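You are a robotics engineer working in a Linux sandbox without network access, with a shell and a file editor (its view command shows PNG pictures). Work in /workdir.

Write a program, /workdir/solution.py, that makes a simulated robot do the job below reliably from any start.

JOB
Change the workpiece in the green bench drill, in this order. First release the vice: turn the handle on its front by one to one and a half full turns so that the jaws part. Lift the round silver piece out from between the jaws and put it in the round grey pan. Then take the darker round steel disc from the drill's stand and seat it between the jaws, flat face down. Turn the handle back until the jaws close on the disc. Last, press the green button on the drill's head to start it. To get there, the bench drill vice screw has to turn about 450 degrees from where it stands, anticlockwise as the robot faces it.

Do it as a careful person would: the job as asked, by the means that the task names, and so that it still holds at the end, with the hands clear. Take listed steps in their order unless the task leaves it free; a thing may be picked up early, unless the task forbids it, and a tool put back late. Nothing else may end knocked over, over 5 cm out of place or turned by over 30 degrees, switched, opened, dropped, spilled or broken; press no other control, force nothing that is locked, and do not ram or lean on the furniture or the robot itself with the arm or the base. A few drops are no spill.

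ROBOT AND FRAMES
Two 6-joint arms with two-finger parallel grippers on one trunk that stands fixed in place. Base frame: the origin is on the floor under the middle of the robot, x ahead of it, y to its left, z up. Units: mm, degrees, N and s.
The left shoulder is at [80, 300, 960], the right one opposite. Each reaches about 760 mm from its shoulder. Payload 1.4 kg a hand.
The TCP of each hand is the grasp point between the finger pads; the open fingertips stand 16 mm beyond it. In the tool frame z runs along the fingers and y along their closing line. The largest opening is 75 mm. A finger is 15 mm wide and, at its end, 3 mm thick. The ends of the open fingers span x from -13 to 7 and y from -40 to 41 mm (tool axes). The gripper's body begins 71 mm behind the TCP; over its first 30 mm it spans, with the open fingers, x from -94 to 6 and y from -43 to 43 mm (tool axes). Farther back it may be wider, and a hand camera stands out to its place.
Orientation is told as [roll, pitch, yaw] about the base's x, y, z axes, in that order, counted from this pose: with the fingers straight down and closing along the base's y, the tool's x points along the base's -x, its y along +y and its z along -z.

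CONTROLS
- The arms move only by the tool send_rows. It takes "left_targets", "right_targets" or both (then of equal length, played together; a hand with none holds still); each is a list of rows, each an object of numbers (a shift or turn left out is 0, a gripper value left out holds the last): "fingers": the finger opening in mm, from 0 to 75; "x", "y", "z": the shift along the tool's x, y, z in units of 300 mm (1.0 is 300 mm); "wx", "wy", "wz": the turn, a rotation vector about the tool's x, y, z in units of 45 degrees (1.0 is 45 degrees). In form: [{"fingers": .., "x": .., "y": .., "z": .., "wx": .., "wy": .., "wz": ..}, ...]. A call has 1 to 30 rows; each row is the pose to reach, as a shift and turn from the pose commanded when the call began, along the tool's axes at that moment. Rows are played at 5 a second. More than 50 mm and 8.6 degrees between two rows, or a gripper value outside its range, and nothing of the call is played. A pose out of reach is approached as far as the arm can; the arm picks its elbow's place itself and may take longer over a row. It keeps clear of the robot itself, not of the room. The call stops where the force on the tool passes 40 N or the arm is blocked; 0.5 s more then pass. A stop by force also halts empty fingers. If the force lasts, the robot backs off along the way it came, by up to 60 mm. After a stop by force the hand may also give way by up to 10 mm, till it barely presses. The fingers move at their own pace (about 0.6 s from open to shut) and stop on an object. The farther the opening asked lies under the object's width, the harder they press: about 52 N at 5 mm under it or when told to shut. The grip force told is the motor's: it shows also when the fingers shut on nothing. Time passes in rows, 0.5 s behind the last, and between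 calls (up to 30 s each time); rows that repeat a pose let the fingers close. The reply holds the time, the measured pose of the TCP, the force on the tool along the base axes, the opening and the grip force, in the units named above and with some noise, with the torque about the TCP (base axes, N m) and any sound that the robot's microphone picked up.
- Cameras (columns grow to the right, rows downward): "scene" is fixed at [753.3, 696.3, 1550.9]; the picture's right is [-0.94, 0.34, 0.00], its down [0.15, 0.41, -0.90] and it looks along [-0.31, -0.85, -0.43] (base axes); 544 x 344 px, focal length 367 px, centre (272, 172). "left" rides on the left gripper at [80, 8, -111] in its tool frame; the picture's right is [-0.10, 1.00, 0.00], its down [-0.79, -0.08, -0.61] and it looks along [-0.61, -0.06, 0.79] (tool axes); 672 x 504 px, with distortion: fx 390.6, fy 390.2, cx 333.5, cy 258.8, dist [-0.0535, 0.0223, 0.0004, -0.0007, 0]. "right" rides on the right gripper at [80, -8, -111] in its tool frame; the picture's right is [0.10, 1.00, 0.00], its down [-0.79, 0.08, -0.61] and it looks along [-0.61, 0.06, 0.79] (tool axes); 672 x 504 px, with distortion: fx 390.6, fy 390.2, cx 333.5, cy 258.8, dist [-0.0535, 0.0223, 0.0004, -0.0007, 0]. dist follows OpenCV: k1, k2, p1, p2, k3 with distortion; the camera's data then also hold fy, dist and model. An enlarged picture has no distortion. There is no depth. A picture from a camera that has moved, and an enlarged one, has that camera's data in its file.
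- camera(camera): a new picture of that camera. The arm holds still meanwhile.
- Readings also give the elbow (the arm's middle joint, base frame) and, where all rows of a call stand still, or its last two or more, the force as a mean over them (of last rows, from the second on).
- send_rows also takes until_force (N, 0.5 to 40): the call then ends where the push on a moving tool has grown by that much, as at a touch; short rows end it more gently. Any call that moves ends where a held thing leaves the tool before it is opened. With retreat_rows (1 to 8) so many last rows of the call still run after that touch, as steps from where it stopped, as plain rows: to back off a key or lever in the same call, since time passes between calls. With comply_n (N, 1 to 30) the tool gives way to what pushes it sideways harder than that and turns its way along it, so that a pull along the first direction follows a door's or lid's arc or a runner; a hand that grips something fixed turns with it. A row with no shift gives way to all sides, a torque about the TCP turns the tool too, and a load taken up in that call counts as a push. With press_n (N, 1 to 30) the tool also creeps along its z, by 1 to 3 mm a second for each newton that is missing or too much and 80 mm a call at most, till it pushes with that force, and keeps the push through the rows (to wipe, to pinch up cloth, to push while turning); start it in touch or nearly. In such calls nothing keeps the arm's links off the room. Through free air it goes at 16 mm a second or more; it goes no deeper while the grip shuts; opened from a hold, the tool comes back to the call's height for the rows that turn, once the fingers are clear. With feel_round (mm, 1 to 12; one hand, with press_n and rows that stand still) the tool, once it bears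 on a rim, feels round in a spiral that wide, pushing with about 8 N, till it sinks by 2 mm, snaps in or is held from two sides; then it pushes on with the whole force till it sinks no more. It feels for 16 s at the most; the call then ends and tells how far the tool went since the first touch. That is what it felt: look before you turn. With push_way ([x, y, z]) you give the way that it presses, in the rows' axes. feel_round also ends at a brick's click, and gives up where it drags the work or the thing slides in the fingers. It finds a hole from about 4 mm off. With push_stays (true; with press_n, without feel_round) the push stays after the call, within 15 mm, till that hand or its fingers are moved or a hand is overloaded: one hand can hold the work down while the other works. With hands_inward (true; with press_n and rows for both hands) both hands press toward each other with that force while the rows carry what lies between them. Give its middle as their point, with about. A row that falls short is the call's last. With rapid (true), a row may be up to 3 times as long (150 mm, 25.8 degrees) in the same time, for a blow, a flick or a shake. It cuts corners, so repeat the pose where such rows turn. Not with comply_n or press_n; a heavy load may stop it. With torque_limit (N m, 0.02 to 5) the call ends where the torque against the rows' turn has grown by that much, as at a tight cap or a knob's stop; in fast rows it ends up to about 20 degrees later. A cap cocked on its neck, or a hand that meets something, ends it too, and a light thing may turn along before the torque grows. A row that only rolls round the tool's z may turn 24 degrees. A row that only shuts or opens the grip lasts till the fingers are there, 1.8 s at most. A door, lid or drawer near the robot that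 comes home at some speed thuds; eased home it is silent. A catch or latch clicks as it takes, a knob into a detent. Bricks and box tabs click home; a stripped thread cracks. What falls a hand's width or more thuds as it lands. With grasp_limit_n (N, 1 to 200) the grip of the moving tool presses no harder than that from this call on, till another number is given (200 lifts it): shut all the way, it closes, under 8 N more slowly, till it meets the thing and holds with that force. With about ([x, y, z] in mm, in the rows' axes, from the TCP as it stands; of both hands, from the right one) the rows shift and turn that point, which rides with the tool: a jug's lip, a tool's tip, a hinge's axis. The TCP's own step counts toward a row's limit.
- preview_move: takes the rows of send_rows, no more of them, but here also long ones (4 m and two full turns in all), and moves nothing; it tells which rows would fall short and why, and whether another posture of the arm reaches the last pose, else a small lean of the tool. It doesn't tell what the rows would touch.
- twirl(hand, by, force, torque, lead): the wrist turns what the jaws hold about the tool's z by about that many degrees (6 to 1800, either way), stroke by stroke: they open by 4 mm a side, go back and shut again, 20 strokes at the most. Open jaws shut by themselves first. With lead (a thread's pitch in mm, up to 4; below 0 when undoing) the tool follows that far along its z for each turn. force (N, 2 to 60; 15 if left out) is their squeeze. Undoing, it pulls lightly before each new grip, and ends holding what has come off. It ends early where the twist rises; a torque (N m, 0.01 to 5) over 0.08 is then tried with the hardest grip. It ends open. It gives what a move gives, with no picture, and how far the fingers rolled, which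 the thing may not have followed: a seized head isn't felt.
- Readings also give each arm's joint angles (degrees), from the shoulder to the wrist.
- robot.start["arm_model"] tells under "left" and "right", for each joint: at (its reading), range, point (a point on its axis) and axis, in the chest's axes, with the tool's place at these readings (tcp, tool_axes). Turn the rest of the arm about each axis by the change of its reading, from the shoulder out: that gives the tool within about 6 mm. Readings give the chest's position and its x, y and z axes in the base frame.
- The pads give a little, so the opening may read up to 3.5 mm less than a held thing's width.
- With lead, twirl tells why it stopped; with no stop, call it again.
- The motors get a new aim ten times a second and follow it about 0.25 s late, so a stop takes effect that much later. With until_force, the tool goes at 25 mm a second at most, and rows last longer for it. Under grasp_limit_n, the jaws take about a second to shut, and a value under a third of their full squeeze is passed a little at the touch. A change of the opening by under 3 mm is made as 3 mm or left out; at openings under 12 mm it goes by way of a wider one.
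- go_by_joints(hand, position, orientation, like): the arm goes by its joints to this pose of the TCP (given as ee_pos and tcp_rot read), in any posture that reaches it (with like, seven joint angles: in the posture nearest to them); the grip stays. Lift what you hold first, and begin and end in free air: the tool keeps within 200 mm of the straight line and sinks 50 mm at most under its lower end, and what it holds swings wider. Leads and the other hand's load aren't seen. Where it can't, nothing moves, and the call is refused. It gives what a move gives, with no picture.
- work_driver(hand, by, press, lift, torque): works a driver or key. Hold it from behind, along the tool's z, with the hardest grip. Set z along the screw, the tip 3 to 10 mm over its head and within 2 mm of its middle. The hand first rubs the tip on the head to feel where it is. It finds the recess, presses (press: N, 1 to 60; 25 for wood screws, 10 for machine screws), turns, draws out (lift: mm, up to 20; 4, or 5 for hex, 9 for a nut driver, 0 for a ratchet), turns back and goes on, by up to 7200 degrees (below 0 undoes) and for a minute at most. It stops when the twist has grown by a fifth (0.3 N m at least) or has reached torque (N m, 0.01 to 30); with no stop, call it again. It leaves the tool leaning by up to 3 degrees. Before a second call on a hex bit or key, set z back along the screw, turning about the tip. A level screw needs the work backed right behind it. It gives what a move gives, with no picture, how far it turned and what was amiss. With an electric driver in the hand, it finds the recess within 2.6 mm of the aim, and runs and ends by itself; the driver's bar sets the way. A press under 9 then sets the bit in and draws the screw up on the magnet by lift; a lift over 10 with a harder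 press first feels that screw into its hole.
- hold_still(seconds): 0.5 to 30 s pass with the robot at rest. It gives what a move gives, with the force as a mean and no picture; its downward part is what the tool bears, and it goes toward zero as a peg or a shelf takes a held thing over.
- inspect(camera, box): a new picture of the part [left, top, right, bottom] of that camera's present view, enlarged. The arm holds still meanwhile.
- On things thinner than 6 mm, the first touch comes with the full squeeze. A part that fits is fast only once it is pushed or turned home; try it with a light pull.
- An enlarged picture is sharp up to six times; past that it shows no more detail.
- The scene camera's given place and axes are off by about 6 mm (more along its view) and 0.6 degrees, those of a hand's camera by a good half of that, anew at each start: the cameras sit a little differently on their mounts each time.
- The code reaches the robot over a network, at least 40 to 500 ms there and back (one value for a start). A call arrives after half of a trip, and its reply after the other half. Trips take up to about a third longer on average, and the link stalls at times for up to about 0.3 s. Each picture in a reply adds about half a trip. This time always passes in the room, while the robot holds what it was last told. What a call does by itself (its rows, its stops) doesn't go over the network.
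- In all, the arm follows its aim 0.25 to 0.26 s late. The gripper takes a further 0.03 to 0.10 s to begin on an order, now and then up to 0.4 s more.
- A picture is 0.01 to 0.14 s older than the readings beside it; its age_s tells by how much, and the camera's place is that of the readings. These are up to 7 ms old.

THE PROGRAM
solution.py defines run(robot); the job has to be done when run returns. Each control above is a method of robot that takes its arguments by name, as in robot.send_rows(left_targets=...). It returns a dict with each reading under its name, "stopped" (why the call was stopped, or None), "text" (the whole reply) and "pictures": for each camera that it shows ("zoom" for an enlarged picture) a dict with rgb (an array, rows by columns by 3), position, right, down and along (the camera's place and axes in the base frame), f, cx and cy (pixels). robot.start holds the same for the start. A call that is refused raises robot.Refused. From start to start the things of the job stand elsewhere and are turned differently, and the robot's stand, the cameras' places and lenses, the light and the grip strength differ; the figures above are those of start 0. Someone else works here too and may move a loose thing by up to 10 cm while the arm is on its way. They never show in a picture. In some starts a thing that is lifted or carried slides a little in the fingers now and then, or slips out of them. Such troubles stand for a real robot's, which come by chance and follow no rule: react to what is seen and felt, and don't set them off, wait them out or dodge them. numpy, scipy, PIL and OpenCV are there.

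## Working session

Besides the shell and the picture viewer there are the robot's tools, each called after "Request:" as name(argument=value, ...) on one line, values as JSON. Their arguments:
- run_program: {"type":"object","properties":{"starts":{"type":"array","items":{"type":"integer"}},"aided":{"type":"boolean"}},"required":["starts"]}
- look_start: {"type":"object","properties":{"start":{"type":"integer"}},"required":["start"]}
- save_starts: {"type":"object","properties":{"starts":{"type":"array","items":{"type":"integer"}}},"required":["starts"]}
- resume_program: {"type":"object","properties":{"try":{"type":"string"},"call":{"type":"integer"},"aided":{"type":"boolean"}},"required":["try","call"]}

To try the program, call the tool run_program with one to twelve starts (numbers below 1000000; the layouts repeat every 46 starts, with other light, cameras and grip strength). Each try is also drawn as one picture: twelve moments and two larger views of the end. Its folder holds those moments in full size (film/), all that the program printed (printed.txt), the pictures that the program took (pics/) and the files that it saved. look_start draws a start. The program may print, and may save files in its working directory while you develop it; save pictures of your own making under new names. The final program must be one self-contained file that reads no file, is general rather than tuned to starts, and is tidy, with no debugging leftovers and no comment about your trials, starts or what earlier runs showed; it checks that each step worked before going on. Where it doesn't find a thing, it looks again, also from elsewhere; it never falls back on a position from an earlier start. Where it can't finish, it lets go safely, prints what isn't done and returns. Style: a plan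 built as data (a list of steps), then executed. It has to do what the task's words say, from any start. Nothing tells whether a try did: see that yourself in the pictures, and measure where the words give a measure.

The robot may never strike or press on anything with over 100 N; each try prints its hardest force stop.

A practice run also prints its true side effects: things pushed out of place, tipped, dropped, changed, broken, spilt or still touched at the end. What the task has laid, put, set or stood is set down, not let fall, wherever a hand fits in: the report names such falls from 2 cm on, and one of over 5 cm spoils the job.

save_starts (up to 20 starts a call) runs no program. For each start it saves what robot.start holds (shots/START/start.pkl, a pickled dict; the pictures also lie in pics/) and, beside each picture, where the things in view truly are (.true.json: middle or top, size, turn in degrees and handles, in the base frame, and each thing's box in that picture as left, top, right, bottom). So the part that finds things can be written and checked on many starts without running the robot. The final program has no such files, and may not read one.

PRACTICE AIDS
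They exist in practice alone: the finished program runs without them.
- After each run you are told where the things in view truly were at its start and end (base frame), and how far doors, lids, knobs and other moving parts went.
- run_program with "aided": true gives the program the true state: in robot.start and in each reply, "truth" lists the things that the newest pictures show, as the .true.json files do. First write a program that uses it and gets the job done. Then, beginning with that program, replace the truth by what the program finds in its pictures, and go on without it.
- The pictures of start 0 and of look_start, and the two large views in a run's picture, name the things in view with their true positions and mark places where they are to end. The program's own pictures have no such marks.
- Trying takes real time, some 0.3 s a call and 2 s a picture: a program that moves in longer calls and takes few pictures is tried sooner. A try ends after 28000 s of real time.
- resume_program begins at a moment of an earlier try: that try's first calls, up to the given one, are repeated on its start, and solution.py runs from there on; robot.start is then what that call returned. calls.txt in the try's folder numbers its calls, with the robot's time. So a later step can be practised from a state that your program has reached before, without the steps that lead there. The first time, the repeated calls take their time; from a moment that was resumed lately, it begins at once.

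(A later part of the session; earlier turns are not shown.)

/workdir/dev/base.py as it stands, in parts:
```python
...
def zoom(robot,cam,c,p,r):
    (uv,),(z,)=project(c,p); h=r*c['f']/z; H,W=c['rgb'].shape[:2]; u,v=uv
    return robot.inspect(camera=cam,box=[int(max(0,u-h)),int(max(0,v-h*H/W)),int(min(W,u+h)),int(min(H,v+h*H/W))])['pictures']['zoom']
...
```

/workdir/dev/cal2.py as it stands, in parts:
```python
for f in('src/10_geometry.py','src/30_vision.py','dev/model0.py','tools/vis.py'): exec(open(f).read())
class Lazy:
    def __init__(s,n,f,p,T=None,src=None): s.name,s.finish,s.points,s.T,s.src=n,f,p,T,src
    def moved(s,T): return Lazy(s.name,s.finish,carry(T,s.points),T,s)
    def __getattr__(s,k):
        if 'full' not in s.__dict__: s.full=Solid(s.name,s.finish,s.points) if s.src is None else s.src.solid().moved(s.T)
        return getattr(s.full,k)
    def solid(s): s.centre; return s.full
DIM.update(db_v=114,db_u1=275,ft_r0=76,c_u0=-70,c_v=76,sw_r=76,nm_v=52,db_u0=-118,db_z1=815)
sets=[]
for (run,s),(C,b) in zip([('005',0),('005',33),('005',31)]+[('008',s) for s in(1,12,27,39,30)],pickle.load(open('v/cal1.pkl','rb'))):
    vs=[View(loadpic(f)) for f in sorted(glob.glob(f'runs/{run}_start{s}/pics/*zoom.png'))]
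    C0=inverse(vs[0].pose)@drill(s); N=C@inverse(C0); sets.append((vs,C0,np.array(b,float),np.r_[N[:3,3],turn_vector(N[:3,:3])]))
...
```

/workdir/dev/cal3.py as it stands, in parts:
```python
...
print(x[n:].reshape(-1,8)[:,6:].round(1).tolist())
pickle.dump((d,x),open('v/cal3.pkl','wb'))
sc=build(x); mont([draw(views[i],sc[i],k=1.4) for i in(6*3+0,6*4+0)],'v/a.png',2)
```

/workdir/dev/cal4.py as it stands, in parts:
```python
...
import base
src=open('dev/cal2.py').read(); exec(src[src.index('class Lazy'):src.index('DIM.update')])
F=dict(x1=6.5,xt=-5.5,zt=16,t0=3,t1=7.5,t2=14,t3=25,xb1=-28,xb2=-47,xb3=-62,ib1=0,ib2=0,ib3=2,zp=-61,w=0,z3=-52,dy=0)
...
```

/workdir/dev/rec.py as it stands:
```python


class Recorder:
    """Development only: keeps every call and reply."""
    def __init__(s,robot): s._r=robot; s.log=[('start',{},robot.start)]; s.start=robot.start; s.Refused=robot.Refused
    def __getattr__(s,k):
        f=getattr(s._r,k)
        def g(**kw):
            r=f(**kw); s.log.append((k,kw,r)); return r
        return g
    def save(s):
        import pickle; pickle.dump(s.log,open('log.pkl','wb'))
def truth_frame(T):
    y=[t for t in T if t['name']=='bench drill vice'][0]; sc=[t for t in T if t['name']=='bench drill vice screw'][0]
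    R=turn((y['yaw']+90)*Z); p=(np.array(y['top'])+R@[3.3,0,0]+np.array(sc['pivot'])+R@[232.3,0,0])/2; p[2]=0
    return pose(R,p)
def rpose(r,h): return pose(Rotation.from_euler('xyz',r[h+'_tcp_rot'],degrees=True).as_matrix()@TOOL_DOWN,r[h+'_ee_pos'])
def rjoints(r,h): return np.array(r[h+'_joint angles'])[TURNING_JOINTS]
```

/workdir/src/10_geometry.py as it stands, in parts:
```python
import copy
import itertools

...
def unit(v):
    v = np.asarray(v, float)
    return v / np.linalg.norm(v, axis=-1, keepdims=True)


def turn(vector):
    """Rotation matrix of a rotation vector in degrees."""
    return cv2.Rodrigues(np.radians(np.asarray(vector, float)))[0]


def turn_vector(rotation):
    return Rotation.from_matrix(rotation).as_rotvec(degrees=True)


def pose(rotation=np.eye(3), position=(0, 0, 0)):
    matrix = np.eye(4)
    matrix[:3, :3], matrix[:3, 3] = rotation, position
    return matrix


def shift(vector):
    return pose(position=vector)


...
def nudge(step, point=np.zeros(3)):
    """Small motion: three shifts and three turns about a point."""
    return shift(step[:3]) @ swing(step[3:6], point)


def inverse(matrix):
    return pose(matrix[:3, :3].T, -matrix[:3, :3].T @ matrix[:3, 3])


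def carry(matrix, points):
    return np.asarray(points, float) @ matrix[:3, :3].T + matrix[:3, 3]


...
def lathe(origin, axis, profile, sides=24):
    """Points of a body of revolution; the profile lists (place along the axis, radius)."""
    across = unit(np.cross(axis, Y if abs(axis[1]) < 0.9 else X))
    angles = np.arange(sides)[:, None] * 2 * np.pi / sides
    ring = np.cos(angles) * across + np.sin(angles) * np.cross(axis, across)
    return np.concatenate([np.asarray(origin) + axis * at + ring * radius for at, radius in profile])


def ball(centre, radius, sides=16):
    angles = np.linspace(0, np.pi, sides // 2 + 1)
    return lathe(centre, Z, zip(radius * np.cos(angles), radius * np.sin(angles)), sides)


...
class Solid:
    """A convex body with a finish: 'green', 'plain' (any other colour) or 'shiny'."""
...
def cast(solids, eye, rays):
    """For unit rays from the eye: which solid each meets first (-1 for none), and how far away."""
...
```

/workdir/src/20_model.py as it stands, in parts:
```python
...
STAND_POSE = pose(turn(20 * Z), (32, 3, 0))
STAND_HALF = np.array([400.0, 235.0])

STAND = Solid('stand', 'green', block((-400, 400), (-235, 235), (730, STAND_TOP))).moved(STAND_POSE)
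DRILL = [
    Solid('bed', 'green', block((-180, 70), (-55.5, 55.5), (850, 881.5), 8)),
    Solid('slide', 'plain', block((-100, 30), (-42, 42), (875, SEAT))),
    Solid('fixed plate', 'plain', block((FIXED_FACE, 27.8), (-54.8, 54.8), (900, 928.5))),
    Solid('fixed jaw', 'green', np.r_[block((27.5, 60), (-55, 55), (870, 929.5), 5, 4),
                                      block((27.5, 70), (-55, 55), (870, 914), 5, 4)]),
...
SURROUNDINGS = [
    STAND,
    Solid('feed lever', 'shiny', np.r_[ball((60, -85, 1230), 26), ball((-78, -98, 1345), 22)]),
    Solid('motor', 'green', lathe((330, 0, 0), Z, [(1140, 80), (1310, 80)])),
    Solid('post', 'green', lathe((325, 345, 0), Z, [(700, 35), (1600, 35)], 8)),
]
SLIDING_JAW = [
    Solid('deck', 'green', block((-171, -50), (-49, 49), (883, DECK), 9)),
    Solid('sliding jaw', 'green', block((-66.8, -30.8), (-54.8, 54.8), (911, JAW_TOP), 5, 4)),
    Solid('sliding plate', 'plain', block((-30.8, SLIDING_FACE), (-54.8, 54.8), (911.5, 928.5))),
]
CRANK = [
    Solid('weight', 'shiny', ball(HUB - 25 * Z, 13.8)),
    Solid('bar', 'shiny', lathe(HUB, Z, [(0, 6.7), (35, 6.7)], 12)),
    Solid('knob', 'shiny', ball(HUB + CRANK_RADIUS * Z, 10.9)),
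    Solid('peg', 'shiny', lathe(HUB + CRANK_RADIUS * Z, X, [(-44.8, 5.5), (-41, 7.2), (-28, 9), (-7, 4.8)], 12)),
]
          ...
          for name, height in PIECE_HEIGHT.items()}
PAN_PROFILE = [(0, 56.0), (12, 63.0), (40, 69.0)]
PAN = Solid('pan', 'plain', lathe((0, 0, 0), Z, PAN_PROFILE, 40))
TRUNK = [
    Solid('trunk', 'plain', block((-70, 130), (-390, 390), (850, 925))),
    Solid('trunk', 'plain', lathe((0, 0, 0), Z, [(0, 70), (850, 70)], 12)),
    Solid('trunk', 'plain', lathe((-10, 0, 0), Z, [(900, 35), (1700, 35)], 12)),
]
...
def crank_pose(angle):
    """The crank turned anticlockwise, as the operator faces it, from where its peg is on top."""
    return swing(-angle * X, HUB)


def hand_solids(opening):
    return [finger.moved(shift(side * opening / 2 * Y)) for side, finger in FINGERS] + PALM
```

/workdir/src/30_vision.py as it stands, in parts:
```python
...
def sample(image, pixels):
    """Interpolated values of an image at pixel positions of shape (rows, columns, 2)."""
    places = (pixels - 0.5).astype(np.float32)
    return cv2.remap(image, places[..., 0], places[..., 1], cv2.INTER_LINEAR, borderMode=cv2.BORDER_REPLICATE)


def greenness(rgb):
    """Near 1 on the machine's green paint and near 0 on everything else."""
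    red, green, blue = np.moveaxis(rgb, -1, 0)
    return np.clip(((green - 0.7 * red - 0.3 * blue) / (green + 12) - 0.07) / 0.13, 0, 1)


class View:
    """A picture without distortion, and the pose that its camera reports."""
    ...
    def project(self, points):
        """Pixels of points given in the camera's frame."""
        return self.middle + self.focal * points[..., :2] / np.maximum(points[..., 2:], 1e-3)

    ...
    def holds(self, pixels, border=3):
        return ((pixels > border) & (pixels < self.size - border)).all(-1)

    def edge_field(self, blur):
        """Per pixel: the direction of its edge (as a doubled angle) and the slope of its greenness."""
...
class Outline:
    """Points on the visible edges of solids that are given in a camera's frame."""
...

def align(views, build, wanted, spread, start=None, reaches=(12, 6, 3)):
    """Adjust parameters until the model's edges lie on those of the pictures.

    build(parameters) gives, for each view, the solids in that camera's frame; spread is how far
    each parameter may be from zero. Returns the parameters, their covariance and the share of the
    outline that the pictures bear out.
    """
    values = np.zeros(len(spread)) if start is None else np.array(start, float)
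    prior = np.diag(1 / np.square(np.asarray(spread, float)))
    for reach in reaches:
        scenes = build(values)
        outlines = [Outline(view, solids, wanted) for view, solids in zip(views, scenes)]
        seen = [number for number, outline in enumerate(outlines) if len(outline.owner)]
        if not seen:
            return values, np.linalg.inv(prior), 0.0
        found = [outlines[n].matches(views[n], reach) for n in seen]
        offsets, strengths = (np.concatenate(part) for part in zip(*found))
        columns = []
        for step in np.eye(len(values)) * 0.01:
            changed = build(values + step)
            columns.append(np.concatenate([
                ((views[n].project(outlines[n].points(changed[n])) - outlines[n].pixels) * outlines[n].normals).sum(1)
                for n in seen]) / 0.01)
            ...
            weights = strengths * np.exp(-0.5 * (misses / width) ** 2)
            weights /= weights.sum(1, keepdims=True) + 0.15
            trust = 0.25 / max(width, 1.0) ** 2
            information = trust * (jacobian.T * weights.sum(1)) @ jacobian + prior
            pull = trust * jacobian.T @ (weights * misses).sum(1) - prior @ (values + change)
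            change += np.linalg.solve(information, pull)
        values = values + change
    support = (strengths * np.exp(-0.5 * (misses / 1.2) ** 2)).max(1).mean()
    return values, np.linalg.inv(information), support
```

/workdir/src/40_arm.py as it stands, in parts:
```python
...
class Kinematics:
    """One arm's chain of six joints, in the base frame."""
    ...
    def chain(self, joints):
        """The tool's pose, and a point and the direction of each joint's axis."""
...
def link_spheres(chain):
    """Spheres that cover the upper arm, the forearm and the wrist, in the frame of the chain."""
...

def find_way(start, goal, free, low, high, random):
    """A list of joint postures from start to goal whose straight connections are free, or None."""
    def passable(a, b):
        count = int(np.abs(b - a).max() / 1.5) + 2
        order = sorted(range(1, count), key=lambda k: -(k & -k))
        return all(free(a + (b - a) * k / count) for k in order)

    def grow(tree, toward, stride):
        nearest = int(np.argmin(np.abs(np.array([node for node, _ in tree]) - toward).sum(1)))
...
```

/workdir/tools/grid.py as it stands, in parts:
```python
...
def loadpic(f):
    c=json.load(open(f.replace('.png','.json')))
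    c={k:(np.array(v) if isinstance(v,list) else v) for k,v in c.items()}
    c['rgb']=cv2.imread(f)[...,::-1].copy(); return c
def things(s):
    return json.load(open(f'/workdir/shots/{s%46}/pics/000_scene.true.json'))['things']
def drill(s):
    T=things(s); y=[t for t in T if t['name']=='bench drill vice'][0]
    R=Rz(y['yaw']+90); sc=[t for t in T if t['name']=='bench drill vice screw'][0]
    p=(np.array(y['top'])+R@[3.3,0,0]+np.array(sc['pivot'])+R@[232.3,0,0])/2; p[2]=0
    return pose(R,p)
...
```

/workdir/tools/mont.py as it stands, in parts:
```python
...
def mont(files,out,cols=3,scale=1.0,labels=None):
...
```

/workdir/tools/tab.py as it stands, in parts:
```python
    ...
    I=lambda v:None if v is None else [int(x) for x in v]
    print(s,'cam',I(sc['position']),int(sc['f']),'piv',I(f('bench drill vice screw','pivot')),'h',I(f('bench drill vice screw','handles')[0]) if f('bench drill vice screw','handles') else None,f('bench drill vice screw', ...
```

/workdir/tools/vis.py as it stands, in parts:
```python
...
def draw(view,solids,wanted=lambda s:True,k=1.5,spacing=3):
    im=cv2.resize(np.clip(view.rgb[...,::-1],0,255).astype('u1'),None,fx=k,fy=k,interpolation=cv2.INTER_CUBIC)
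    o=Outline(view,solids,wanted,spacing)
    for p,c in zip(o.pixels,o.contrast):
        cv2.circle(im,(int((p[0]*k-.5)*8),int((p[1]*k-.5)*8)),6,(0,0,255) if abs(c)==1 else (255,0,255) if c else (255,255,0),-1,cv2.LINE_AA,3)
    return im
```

```bash
cd /workdir
python3 - <<'E'
s=open('src/30_vision.py').read()
s=s.replace("""    build(parameters) gives, for each view, the solids in that camera's frame; spread is how far
    each parameter may be from zero. Returns""","""    build(parameters) gives, for each view, the solids in that camera's frame; spread is how far
    each parameter may be from zero, or their covariance. Returns""")
s=s.replace("""    prior = np.diag(1 / np.square(np.asarray(spread, float)))
""","""    prior = np.linalg.inv(spread if np.ndim(spread) == 2 else np.diag(np.square(spread)))
""")
s=s.replace("""def align(views""","""Fit = collections.namedtuple('Fit', 'values covariance support count')


def align(views""")
s=s.replace("return values, np.linalg.inv(prior), 0.0","return Fit(values, np.linalg.inv(prior), 0.0, 0)")
s=s.replace("return values, np.linalg.inv(information), support","return Fit(values, np.linalg.inv(information), float(support), len(offsets))")
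s=s.replace("""Returns the parameters, their covariance and the share of the
    outline that the pictures bear out.""","""The result tells what share of
    how many outline points the pictures bear out.""")
s+='''

def best_apart(places, scores, distance, count):
    """The highest-scoring places that lie at least the distance apart, as indices."""
    scores, chosen = np.array(scores, float), []
    while len(chosen) < count and np.isfinite(scores).any():
        chosen.append(int(scores.argmax()))
        scores[np.linalg.norm(places - places[chosen[-1]], axis=1) < distance] = -np.inf
    return chosen


def grid(*axes):
    return np.stack(np.meshgrid(*axes, indexing='ij'), -1).reshape(-1, len(axes))


def shifts(vectors):
    matrices = np.tile(np.eye(4), (len(vectors), 1, 1))
    matrices[:, :3, 3] = vectors
    return matrices


def is_matched(solid):
    return solid.name in MATCHED


def find_drill(view, robot_solids):
    """Where the drill stands in a picture of the whole scene: (fit, pose in the base frame), best first."""
    to_camera, field = inverse(view.pose), view.edge_field(1.8)
    machine = DRILL + SLIDING_JAW + [STAND]
    offsets = grid(np.arange(-144, 150, 12), np.arange(-144, 150, 12), [0])
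    motions = shifts(offsets @ to_camera[:3, :3].T)
    places, scores = [], []
    for x, y, yaw in grid((550, 850), (-300, 0, 300), np.arange(-105, 106, 5)):
        solids = moved(machine, to_camera @ pose(turn(yaw * Z), (x, y, 0)))
        outline = Outline(view, solids, lambda solid: True, 7)
        if len(outline.owner):
            places.append(offsets + (x, y, yaw))
            scores.append(outline.scores(view, field, solids, motions))
    places, found = np.concatenate(places), []
    blockers = moved(robot_solids, to_camera)
    for x, y, yaw in places[best_apart(places * (1, 1, 5), np.concatenate(scores), 40, 6)]:
        def stance(values):
            return pose(turn((yaw + values[8]) * Z), (x + values[6], y + values[7], 0))

        fit = align([view], lambda values: [moved(machine, nudge(values) @ to_camera @ stance(values)) + blockers],
                    lambda solid: is_matched(solid) or solid.name == 'stand', SCENE_ERROR + [20, 20, 4], None, (8, 6, 4, 3))
        found.append((fit, stance(fit.values)))
    return sorted(found, key=lambda entry: -(entry[0].support - 0.15) * entry[0].count)


class Sight:
    """A view whose camera has a known place in the drill's frame."""

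    def __init__(self, view, to_camera, blockers):
        self.view, self.to_camera, self.blockers = view, to_camera, blockers

    def scene(self, solids):
        return moved(solids, self.to_camera) + self.blockers

    def fit(self, build, others, spread, reaches=(8, 5, 3)):
        """Align the solids that build(values) gives, in the drill's frame, among the others."""
        rest, names = self.scene(others), {solid.name for solid in build(np.zeros(len(spread)))}
        return align([self.view], lambda values: [moved(build(values), self.to_camera) + rest],
                     lambda solid: solid.name in names, spread, None, reaches)

    def colours(self, solid, others, points):
        """The colours at those of the points on a solid that are in plain view, and their share."""
        seen = carry(self.to_camera, points)
        pixels = self.view.project(seen)
        index, _ = cast(self.scene([solid] + others), np.zeros(3), unit(seen))
        plain = (index == 0) & self.view.holds(pixels) & (seen[:, 2] > 30)
        return sample(self.view.rgb, pixels[None])[0][plain], plain.mean()

    def search(self, solid, others, places, count=5):
        """The likeliest of the places for an upright round solid, each refined: [(merit, place)], best first."""
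        view, rest = self.view, self.scene(others)
        seen = carry(self.to_camera, places + solid.centre)
        inside = view.holds(view.project(seen), -20) & (seen[:, 2] > 60)
        if not inside.any():
            return []
        places, scale = places[inside], view.focal[0] / np.median(seen[inside, 2])
        field, scores = view.edge_field(float(np.clip(1.5 * scale, 1.0, 4.0))), np.full(len(places), -np.inf)
        spacing = float(np.clip(solid.radius * scale / 10, 1.5, 6))
        _, cell = np.unique(places // 40, axis=0, return_inverse=True)
        for members in (np.flatnonzero(cell.ravel() == number) for number in range(cell.max() + 1)):
            middle = places[members].mean(0)
            solids = [solid.moved(self.to_camera @ shift(middle))]
            outline = Outline(view, solids, lambda _: True, spacing)
            if len(outline.owner) > 8:
                outline.contrast = 2 * abs(outline.contrast) * np.sign(outline.contrast)
                motions = shifts((places[members] - middle) @ self.to_camera[:3, :3].T)
                scores[members] = outline.scores(view, field, solids, motions) / (len(outline.owner) + 10)
        top = lathe(solid.points[:, 2].max() * Z, Z, [(0, share * solid.points[:, 0].max()) for share in (0.25, 0.55, 0.8)], 16)
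        behind = [cast(rest, np.zeros(3), unit(carry(self.to_camera, places + point))) for point in top[-16::4]]
        distance = np.linalg.norm(carry(self.to_camera, places + top.mean(0)), axis=1)
        scores[np.all([depth < distance - solid.radius for _, depth in behind], axis=0)] = -np.inf
        found = []
        for place in places[best_apart(places, scores, 12, count)]:
            fit = self.fit(lambda values: [solid.moved(shift(place + (*values, 0)))], others, [5, 5],
                           np.clip(np.array([5, 3, 2]) * scale, 3, 14).round())
            place = place + (*fit.values, 0)
            colours, share = self.colours(solid.moved(shift(place)), others, place + top)
            if share > 0.25:
                found.append((fit.support * (1 - greenness(colours).mean()) * min(1, 0.5 + share), place))
        return sorted(found, key=lambda entry: -entry[0])
'''
open('src/30_vision.py','w').write(s)
s=open('src/10_geometry.py').read()
s=s.replace("import copy\n","import collections\nimport copy\n")
open('src/10_geometry.py','w').write(s)
s=open('src/20_model.py').read()
s=s.replace("PAN_PROFILE = [","MATCHED = {solid.name for solid in DRILL + SLIDING_JAW + CRANK}\nPAN_PROFILE = [")
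s=s.replace("STAND_HALF = np.array([400.0, 235.0])\n","STAND_HALF = np.array([400.0, 235.0])\nSCENE_ERROR = [5, 5, 8, 0.5, 0.5, 0.5]  # how far the fixed camera may be from where it is said to be\n")
open('src/20_model.py','w').write(s)
s=open('src/40_arm.py').read()
s=s.replace('''def find_way(''','''def arm_solids(chain, opening, camera):
    """The whole arm as solids, in the frame of the chain."""
    tool, points, _ = chain
    spheres = link_spheres(chain)
    limbs = [(points[1], points[2], 40), (points[2], points[3], 40), (spheres[-2, :3], spheres[-1, :3], 37),
             (carry(tool, (-20, 0, camera[2])), carry(tool, camera), 12)]
    return moved(hand_solids(opening), tool) + [
        Solid('arm', 'plain', np.r_[ball(start, radius, 8), ball(end, radius, 8)]) for start, end, radius in limbs]


def find_way(''')
open('src/40_arm.py','w').write(s)
E
cat > tools/load.py <<'E'
import glob,sys,time
for _f in sorted(glob.glob('/workdir/src/*.py'))+['/workdir/dev/rec.py','/workdir/tools/vis.py']: exec(compile(open(_f).read(),_f,'exec'))
np.set_printoptions(suppress=True,linewidth=170)
E
cat > dev/cal5.py <<'E'
exec(open('tools/load.py').read())
src=open('dev/cal2.py').read(); exec(src[src.index('class Lazy'):src.index('DIM.update')])
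x=pickle.load(open('v/cal3.pkl','rb'))[1][-64:].reshape(8,8); items=[]
for (run,s),y in zip([('005',0),('005',33),('005',31)]+[('008',s) for s in(1,12,27,39,30)],x):
    fs=sorted(glob.glob(f'runs/{run}_start{s}/pics/*zoom.png')); v=View(loadpic(fs[3 if run=='005' else 2])); D=drill(s); C=nudge(y[:6])@inverse(v.pose)@D
    p=carry(inverse(D),[t for t in things(s) if t['name']=='drip pan' and 'top' in t][0]['top']); p[2]=770; items.append((v,C,p))
rest=DRILL+SURROUNDINGS+SLIDING_JAW+moved(CRANK,crank_pose(20))
def build(x):
    P=lathe((0,0,0),Z,[(0,60+x[0]),(6,64+x[1]),(40+x[2],69+x[3])],40)
    return [[Lazy('pan','plain',P).moved(C@shift(p+(*x[4+2*i:6+2*i],0)))]+moved(rest,C) for i,(v,C,p) in enumerate(items)]
f=align([i[0] for i in items],build,lambda s:s.name=='pan',[3,3,1,3]+[1]*16,None,(10,8,5,3,3)); print(f.values.round(1),f.support)
sc=build(f.values); mont([draw(items[i][0],sc[i],lambda s:s.name=='pan',k=1) for i in(3,5,6)],'v/a.png',3)
E
python3 dev/cal5.py
cat > dev/t_scene.py <<'E'
exec(open('tools/load.py').read())
for s in [int(a) for a in sys.argv[1:]]:
    st=pickle.load(open(f'shots/{s}/start.pkl','rb')); v=View(st['pictures']['scene']); t=time.time()
    rob=TRUNK+sum([arm_solids(Kinematics(st,h).chain(rjoints(st,h)),75,(80,0,-111)) for h in('left','right')],[])
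    f=find_drill(v,rob); E=inverse(drill(s))@f[0][1]; t=time.time()-t
    other=[(round((a.support-.15)*a.count)) for a,b in f if np.linalg.norm((inverse(f[0][1])@b)[:3,3])>15][:1]
    print(s,E[:2,3].round(),round(turn_vector(E[:3,:3])[2],1),round(f[0][0].support,2),round((f[0][0].support-.15)*f[0][0].count),other,round(t),end=' | ')
E
(OMP_NUM_THREADS=1 python3 dev/t_scene.py $(seq 0 2 49) 92 > v/o1.txt &  OMP_NUM_THREADS=1 python3 dev/t_scene.py $(seq 1 2 49) 93 > v/o2.txt; wait); cat v/o1.txt v/o2.txt
```

```text
[ 4.7  0.  -0.8  1.2 -0.   0.6  0.6  0.3  0.1  0.2  0.1 -0.2 -0.6  1.   0.3 -0.7 -0.5 -0.   0.4  0.4] 0.6581270404237816
0 [-0.  1.] -0.6 0.43 146 [64] 4 | 2 [2. 8.] -0.0 0.44 157 [21] 4 | 4 [5. 8.] -0.5 0.42 153 [52] 4 | 6 [-4.  8.] -0.3 0.42 184 [101] 4 | 8 [  8. -17.] 0.4 0.39 122 [117] 4 | 10 [2. 3.] -0.5 0.39 133 [34] 4 | 12 [ 4. 10.] 0.0 0.43 155 [75] 4 | 14 [ -3. -11.] -1.3 0.37 130 [34] 4 | 16 [-4. 11.] -0.2 0.45 195 [53] 4 | 18 [-7.  5.] -0.3 0.42 165 [64] 4 | 20 [-1. -2.] -0.6 0.45 155 [] 4 | 22 [-2.  3.] -0.4 0.42 150 [62] 4 | 24 [ 4. 11.] 0.6 0.42 145 [56] 4 | 26 [-4.  7.] -0.8 0.42 151 [81] 4 | 28 [-4. 13.] 0.1 0.46 177 [32] 4 | 30 [-6.  2.] -0.1 0.41 113 [112] 4 | 32 [-3.  9.] -0.5 0.42 169 [78] 4 | 34 [-5. -2.] 0.7 0.4 140 [40] 4 | 36 [-4. 17.] -0.5 0.39 148 [73] 4 | 38 [-1. -4.] 0.2 0.45 162 [68] 4 | 40 [7. 6.] 0.3 0.46 174 [44] 4 | 42 [ 3. 18.] 0.3 0.4 147 [26] 4 | 44 [-12.  17.] -0.5 0.41 164 [59] 4 | 46 [-1.  8.] -0.3 0.44 168 [40] 4 | 48 [-11.   5.] -0.7 0.46 187 [9] 4 | 92 [-0.  1.] -0.1 0.45 170 [38] 4 | 1 [4. 3.] -0.2 0.39 125 [49] 4 | 3 [-1. -5.] -0.5 0.4 150 [105] 4 | 5 [-4. 10.] 0.1 0.44 173 [4] 4 | 7 [-8.  7.] -0.6 0.4 156 [81] 4 | 9 [-4.  5.] -0.5 0.41 148 [59] 4 | 11 [ 0. 11.] -0.5 0.45 168 [27] 4 | 13 [-2. 12.] -0.0 0.43 158 [64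] 4 | 15 [-2.  7.] -0.3 0.45 186 [98] 4 | 17 [-15.   0.] 0.4 0.45 157 [52] 4 | 19 [-7.  7.] -0.5 0.44 169 [109] 4 | 21 [1. 8.] -0.1 0.45 187 [46] 4 | 23 [-4. -1.] -0.1 0.44 158 [82] 4 | 25 [-9. 12.] -0.4 0.44 161 [78] 4 | 27 [-7. -7.] 0.8 0.41 156 [96] 4 | 29 [1. 6.] 0.1 0.45 155 [39] 4 | 31 [-23. -13.] 0.3 0.46 153 [88] 4 | 33 [-10.  -8.] -0.9 0.36 120 [90] 4 | 35 [-9.  6.] -0.7 0.41 151 [36] 4 | 37 [-10.  -8.] -0.0 0.44 154 [99] 4 | 39 [18.  4.] 0.6 0.43 133 [40] 4 | 41 [ 3. 20.] 0.2 0.42 160 [19] 4 | 43 [ 1. -8.] 0.1 0.44 144 [] 4 | 45 [-11.  -2.] -0.9 0.44 174 [26] 4 | 47 [-11.   1.] 0.8 0.37 130 [43] 4 | 49 [-9.  2.] -0.7 0.4 152 [95] 4 | 93 [ 3. 10.] 0.2 0.42 147 [42] 4 | 
```

View /workdir/v/a.png

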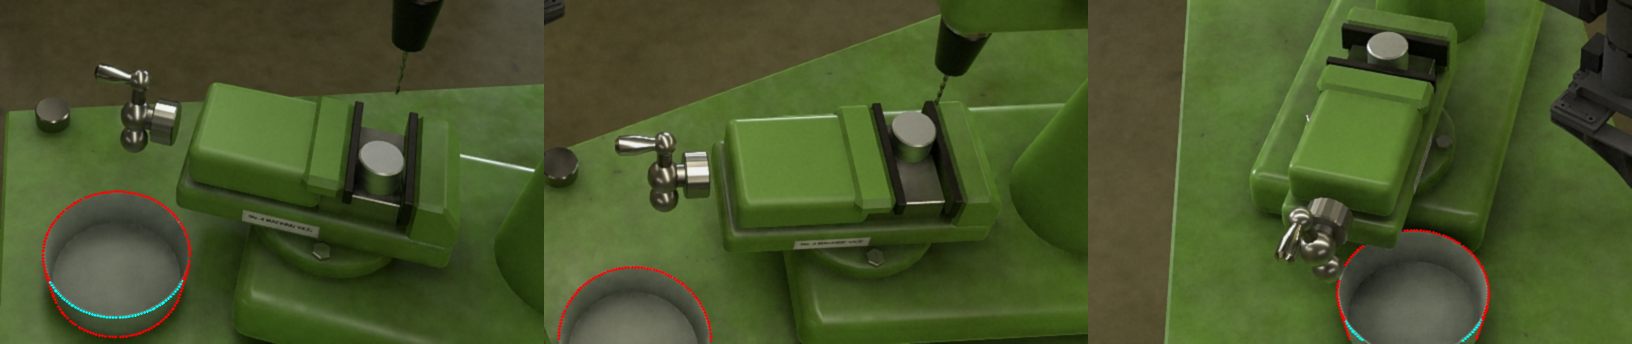

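```bash
cd /workdir; ls; wc -l src/*.py dev/*.py tools/*.py; cat src/10_geometry.py src/20_model.py
```

```text
dev
pics
runs
shots
solution.py
src
start0
tools
v
  127 src/10_geometry.py
   95 src/20_model.py
  274 src/30_vision.py
  154 src/40_arm.py
   85 dev/base.py
   21 dev/cal1.py
   33 dev/cal2.py
   34 dev/cal3.py
   39 dev/cal4.py
   12 dev/cal5.py
   18 dev/e1.py
    4 dev/e2.py
    7 dev/e3.py
   36 dev/e4.py
   23 dev/err1.py
   24 dev/err2.py
   37 dev/model0.py
   18 dev/rec.py
    7 dev/t_scene.py
   52 tools/feas.py
   35 tools/grid.py
    3 tools/load.py
   17 tools/mont.py
   10 tools/tab.py
   10 tools/vis.py
 1175 total
import collections
import copy
import itertools

import cv2
import numpy as np
from scipy.spatial import ConvexHull
from scipy.spatial.transform import Rotation

X, Y, Z = np.eye(3)


# ---------------------------------------------------------------- geometry

def unit(v):
    v = np.asarray(v, float)
    return v / np.linalg.norm(v, axis=-1, keepdims=True)


def turn(vector):
    """Rotation matrix of a rotation vector in degrees."""
    return cv2.Rodrigues(np.radians(np.asarray(vector, float)))[0]


def turn_vector(rotation):
    return Rotation.from_matrix(rotation).as_rotvec(degrees=True)


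def pose(rotation=np.eye(3), position=(0, 0, 0)):
    matrix = np.eye(4)
    matrix[:3, :3], matrix[:3, 3] = rotation, position
    return matrix


def shift(vector):
    return pose(position=vector)


def swing(vector, point):
    """Rotation about a point."""
    rotation = turn(vector)
    return pose(rotation, point - rotation @ point)


def nudge(step, point=np.zeros(3)):
    """Small motion: three shifts and three turns about a point."""
    return shift(step[:3]) @ swing(step[3:6], point)


def inverse(matrix):
    return pose(matrix[:3, :3].T, -matrix[:3, :3].T @ matrix[:3, 3])


def carry(matrix, points):
    return np.asarray(points, float) @ matrix[:3, :3].T + matrix[:3, 3]


def wrap(degrees):
    return (degrees + 180) % 360 - 180


def lathe(origin, axis, profile, sides=24):
    """Points of a body of revolution; the profile lists (place along the axis, radius)."""
    across = unit(np.cross(axis, Y if abs(axis[1]) < 0.9 else X))
    angles = np.arange(sides)[:, None] * 2 * np.pi / sides
    ring = np.cos(angles) * across + np.sin(angles) * np.cross(axis, across)
    return np.concatenate([np.asarray(origin) + axis * at + ring * radius for at, radius in profile])


def ball(centre, radius, sides=16):
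    angles = np.linspace(0, np.pi, sides // 2 + 1)
    return lathe(centre, Z, zip(radius * np.cos(angles), radius * np.sin(angles)), sides)


def block(xs, ys, zs, radius=0.0, sides=12):
    """Points of a box whose edges are rounded, or with four sides chamfered."""
    rounding = ball((0, 0, 0), 1.0, sides) if radius else np.zeros((1, 3))
    points = []
    for signs in itertools.product((-1, 1), repeat=3):
        corner = [span[sign > 0] - sign * radius for span, sign in zip((xs, ys, zs), signs)]
        points.append(corner + radius * rounding[(rounding * signs > -1e-9).all(1)])
    return np.concatenate(points)


class Solid:
    """A convex body with a finish: 'green', 'plain' (any other colour) or 'shiny'."""

    def __init__(self, name, finish, points):
        self.name, self.finish, self.points = name, finish, np.asarray(points, float)
        hull = ConvexHull(self.points)
        _, first, facet = np.unique(hull.equations.round(4) + 0.0, axis=0, return_index=True, return_inverse=True)
        self.planes = hull.equations[first]
        facet = facet.ravel()
        triangle, corner = np.nonzero(facet[:, None] < facet[hull.neighbors])
        self.edges = np.c_[hull.simplices[triangle, (corner + 1) % 3], hull.simplices[triangle, (corner + 2) % 3]]
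        self.sides = np.c_[facet[triangle], facet[hull.neighbors[triangle, corner]]]
        self.sharp = (self.planes[self.sides[:, 0], :3] * self.planes[self.sides[:, 1], :3]).sum(1) < 0.8
        self.centre = (self.points.min(0) + self.points.max(0)) / 2
        self.radius = np.linalg.norm(self.points - self.centre, axis=1).max()

    def moved(self, matrix):
        other = copy.copy(self)
        other.points, other.centre = carry(matrix, self.points), carry(matrix, self.centre)
        other.planes = self.planes @ inverse(matrix)
        return other


def moved(solids, matrix):
    return [solid.moved(matrix) for solid in solids]


def cast(solids, eye, rays):
    """For unit rays from the eye: which solid each meets first (-1 for none), and how far away."""
    index, depth = np.full(len(rays), -1), np.full(len(rays), np.inf)
    for number, solid in enumerate(solids):
        offset = solid.centre - eye
        near = np.flatnonzero(offset @ offset - np.maximum(rays @ offset, 0) ** 2 < solid.radius ** 2)
        if not len(near):
            continue
        slope = rays[near] @ solid.planes[:, :3].T
        slope[slope == 0] = 1e-12
        reach = -(solid.planes @ np.r_[eye, 1]) / slope
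        enter = np.where(slope < 0, reach, -np.inf).max(1)
        leave = np.where(slope > 0, reach, np.inf).min(1)
        hit = (enter < leave) & (enter > 0) & (enter < depth[near])
        index[near[hit]], depth[near[hit]] = number, enter[hit]
    return index, depth


# ---------------------------------------------------------------- shapes
# The drill's frame has its origin on the floor under the spindle, x along the vice screw away
# from the operator, y to the operator's left and z up.

STAND_TOP = 770.0
PAN_FLOOR = 774.0
SEAT = 910.0                            # floor of the gap between the jaws
DECK = 928.0                            # flat back of the sliding jaw
JAW_TOP = 931.0
FIXED_FACE, SLIDING_FACE = 20.4, -22.6  # the jaws' faces; the sliding one at zero travel
SCREW_LEAD = 4.0
HUB = np.array([-232.0, 0.0, 905.8])
CRANK_RADIUS = 37.3
BUTTON = np.array([-63.0, 22.5, 1240.3])
LAMP = np.array([-54.0, 0.0, 1280.0])
PIECE_RADIUS = 20.0
PIECE_HEIGHT = {'silver piece': 29.0, 'steel disc': 20.0}
STAND_POSE = pose(turn(20 * Z), (32, 3, 0))
STAND_HALF = np.array([400.0, 235.0])
SCENE_ERROR = [5, 5, 8, 0.5, 0.5, 0.5]  # how far the fixed camera may be from where it is said to be

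STAND = Solid('stand', 'green', block((-400, 400), (-235, 235), (730, STAND_TOP))).moved(STAND_POSE)
DRILL = [
    Solid('bed', 'green', block((-180, 70), (-55.5, 55.5), (850, 881.5), 8)),
    Solid('slide', 'plain', block((-100, 30), (-42, 42), (875, SEAT))),
    Solid('fixed plate', 'plain', block((FIXED_FACE, 27.8), (-54.8, 54.8), (900, 928.5))),
    Solid('fixed jaw', 'green', np.r_[block((27.5, 60), (-55, 55), (870, 929.5), 5, 4),
                                      block((27.5, 70), (-55, 55), (870, 914), 5, 4)]),
    Solid('label', 'plain', block((-115, -45), (-55.8, -40), (857.5, 873.5))),
    Solid('swivel', 'green', lathe((-40, 0, 0), Z, [(820, 78), (836, 78)], 32)),
    Solid('base', 'green', block((-110, 283), (-122, 122), (765, 829), 21)),
    Solid('foot', 'green', lathe((180, 0, 0), Z, [(815, 70), (1024, 38.5)])),
    Solid('column', 'shiny', lathe((180, 0, 0), Z, [(1000, 33), (1200, 33)])),
    Solid('head', 'green', block((-50, 250.5), (-65, 65), (1170, 1350), 19.5)),
    Solid('cover', 'green', block((-80.5, 419), (-91, 91), (1309, 1416), 27.5)),
    Solid('name plate', 'plain', block((-80.8, 0), (-55, 55), (1350, 1380))),
    Solid('start button', 'green', lathe(BUTTON, X, [(0, 11.8), (20, 11.8)])),
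    Solid('stop button', 'shiny', lathe(BUTTON * (1, -1, 1), X, [(0, 11.8), (20, 11.8)])),
    Solid('chuck', 'shiny', lathe((0, 0, 0), Z, [(1061, 13.4), (1125, 21.6), (1190, 21.6)])),
    Solid('bit', 'shiny', lathe((0, 0, 0), Z, [(1001, 1.9), (1070, 1.9)], 8)),
    Solid('collar', 'shiny', lathe(HUB, X, [(19.2, 21.5), (38.8, 21.5)])),
    Solid('neck', 'shiny', lathe(HUB, X, [(0, 10.8), (25, 10.8)])),
    Solid('hub', 'shiny', ball(HUB, 15.9)),
]
# Known only roughly: they hide things and are kept clear of, but are not matched to pictures.
SURROUNDINGS = [
    STAND,
    Solid('feed lever', 'shiny', np.r_[ball((60, -85, 1230), 26), ball((-78, -98, 1345), 22)]),
    Solid('motor', 'green', lathe((330, 0, 0), Z, [(1140, 80), (1310, 80)])),
    Solid('post', 'green', lathe((325, 345, 0), Z, [(700, 35), (1600, 35)], 8)),
]
SLIDING_JAW = [
    Solid('deck', 'green', block((-171, -50), (-49, 49), (883, DECK), 9)),
    Solid('sliding jaw', 'green', block((-66.8, -30.8), (-54.8, 54.8), (911, JAW_TOP), 5, 4)),
    Solid('sliding plate', 'plain', block((-30.8, SLIDING_FACE), (-54.8, 54.8), (911.5, 928.5))),
]
CRANK = [
    Solid('weight', 'shiny', ball(HUB - 25 * Z, 13.8)),
    Solid('bar', 'shiny', lathe(HUB, Z, [(0, 6.7), (35, 6.7)], 12)),
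    Solid('knob', 'shiny', ball(HUB + CRANK_RADIUS * Z, 10.9)),
    Solid('peg', 'shiny', lathe(HUB + CRANK_RADIUS * Z, X, [(-44.8, 5.5), (-41, 7.2), (-28, 9), (-7, 4.8)], 12)),
]
PIECES = {name: Solid(name, 'shiny', lathe((0, 0, 0), Z, [(0, 18.5), (1.5, 20), (height - 1.5, 20), (height, 18.5)], 32))
          for name, height in PIECE_HEIGHT.items()}
MATCHED = {solid.name for solid in DRILL + SLIDING_JAW + CRANK}
PAN_PROFILE = [(0, 56.0), (12, 63.0), (40, 69.0)]
PAN = Solid('pan', 'plain', lathe((0, 0, 0), Z, PAN_PROFILE, 40))
TRUNK = [
    Solid('trunk', 'plain', block((-70, 130), (-390, 390), (850, 925))),
    Solid('trunk', 'plain', lathe((0, 0, 0), Z, [(0, 70), (850, 70)], 12)),
    Solid('trunk', 'plain', lathe((-10, 0, 0), Z, [(900, 35), (1700, 35)], 12)),
]

# Sections through a finger in the tool's frame: z, x of its back, its thickness, its back's set-off.
FINGER_SECTIONS = [(14.5, -5.5, 2.5, 0), (-10, -28, 6.4, 0.8), (-31, -47, 14.6, 2.4), (-55, -62, 24.8, 2), (-61, -62, 24.8, 2)]
FINGER_EDGE = 6.5                       # x of the finger's straight edge
FINGER_END = 16.0
FINGERS = [(side, Solid('finger', 'shiny', [(x, side * y, z) for z, back, thick, set_off in FINGER_SECTIONS[first:first + count]
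                                            for x, y in ((FINGER_EDGE, 0), (FINGER_EDGE, thick), (back, thick), (back, set_off))]))
           for side in (1, -1) for first, count in ((0, 2), (1, 2), (2, 3))]
PALM = [
    Solid('palm', 'plain', block((-94, 7), (-64, 64), (-83, -60))),
    Solid('palm', 'plain', lathe((-44, 0, 0), Z, [(-200, 31), (-83, 31)], 12)),
]


def crank_pose(angle):
    """The crank turned anticlockwise, as the operator faces it, from where its peg is on top."""
    return swing(-angle * X, HUB)


def hand_solids(opening):
    return [finger.moved(shift(side * opening / 2 * Y)) for side, finger in FINGERS] + PALM
```

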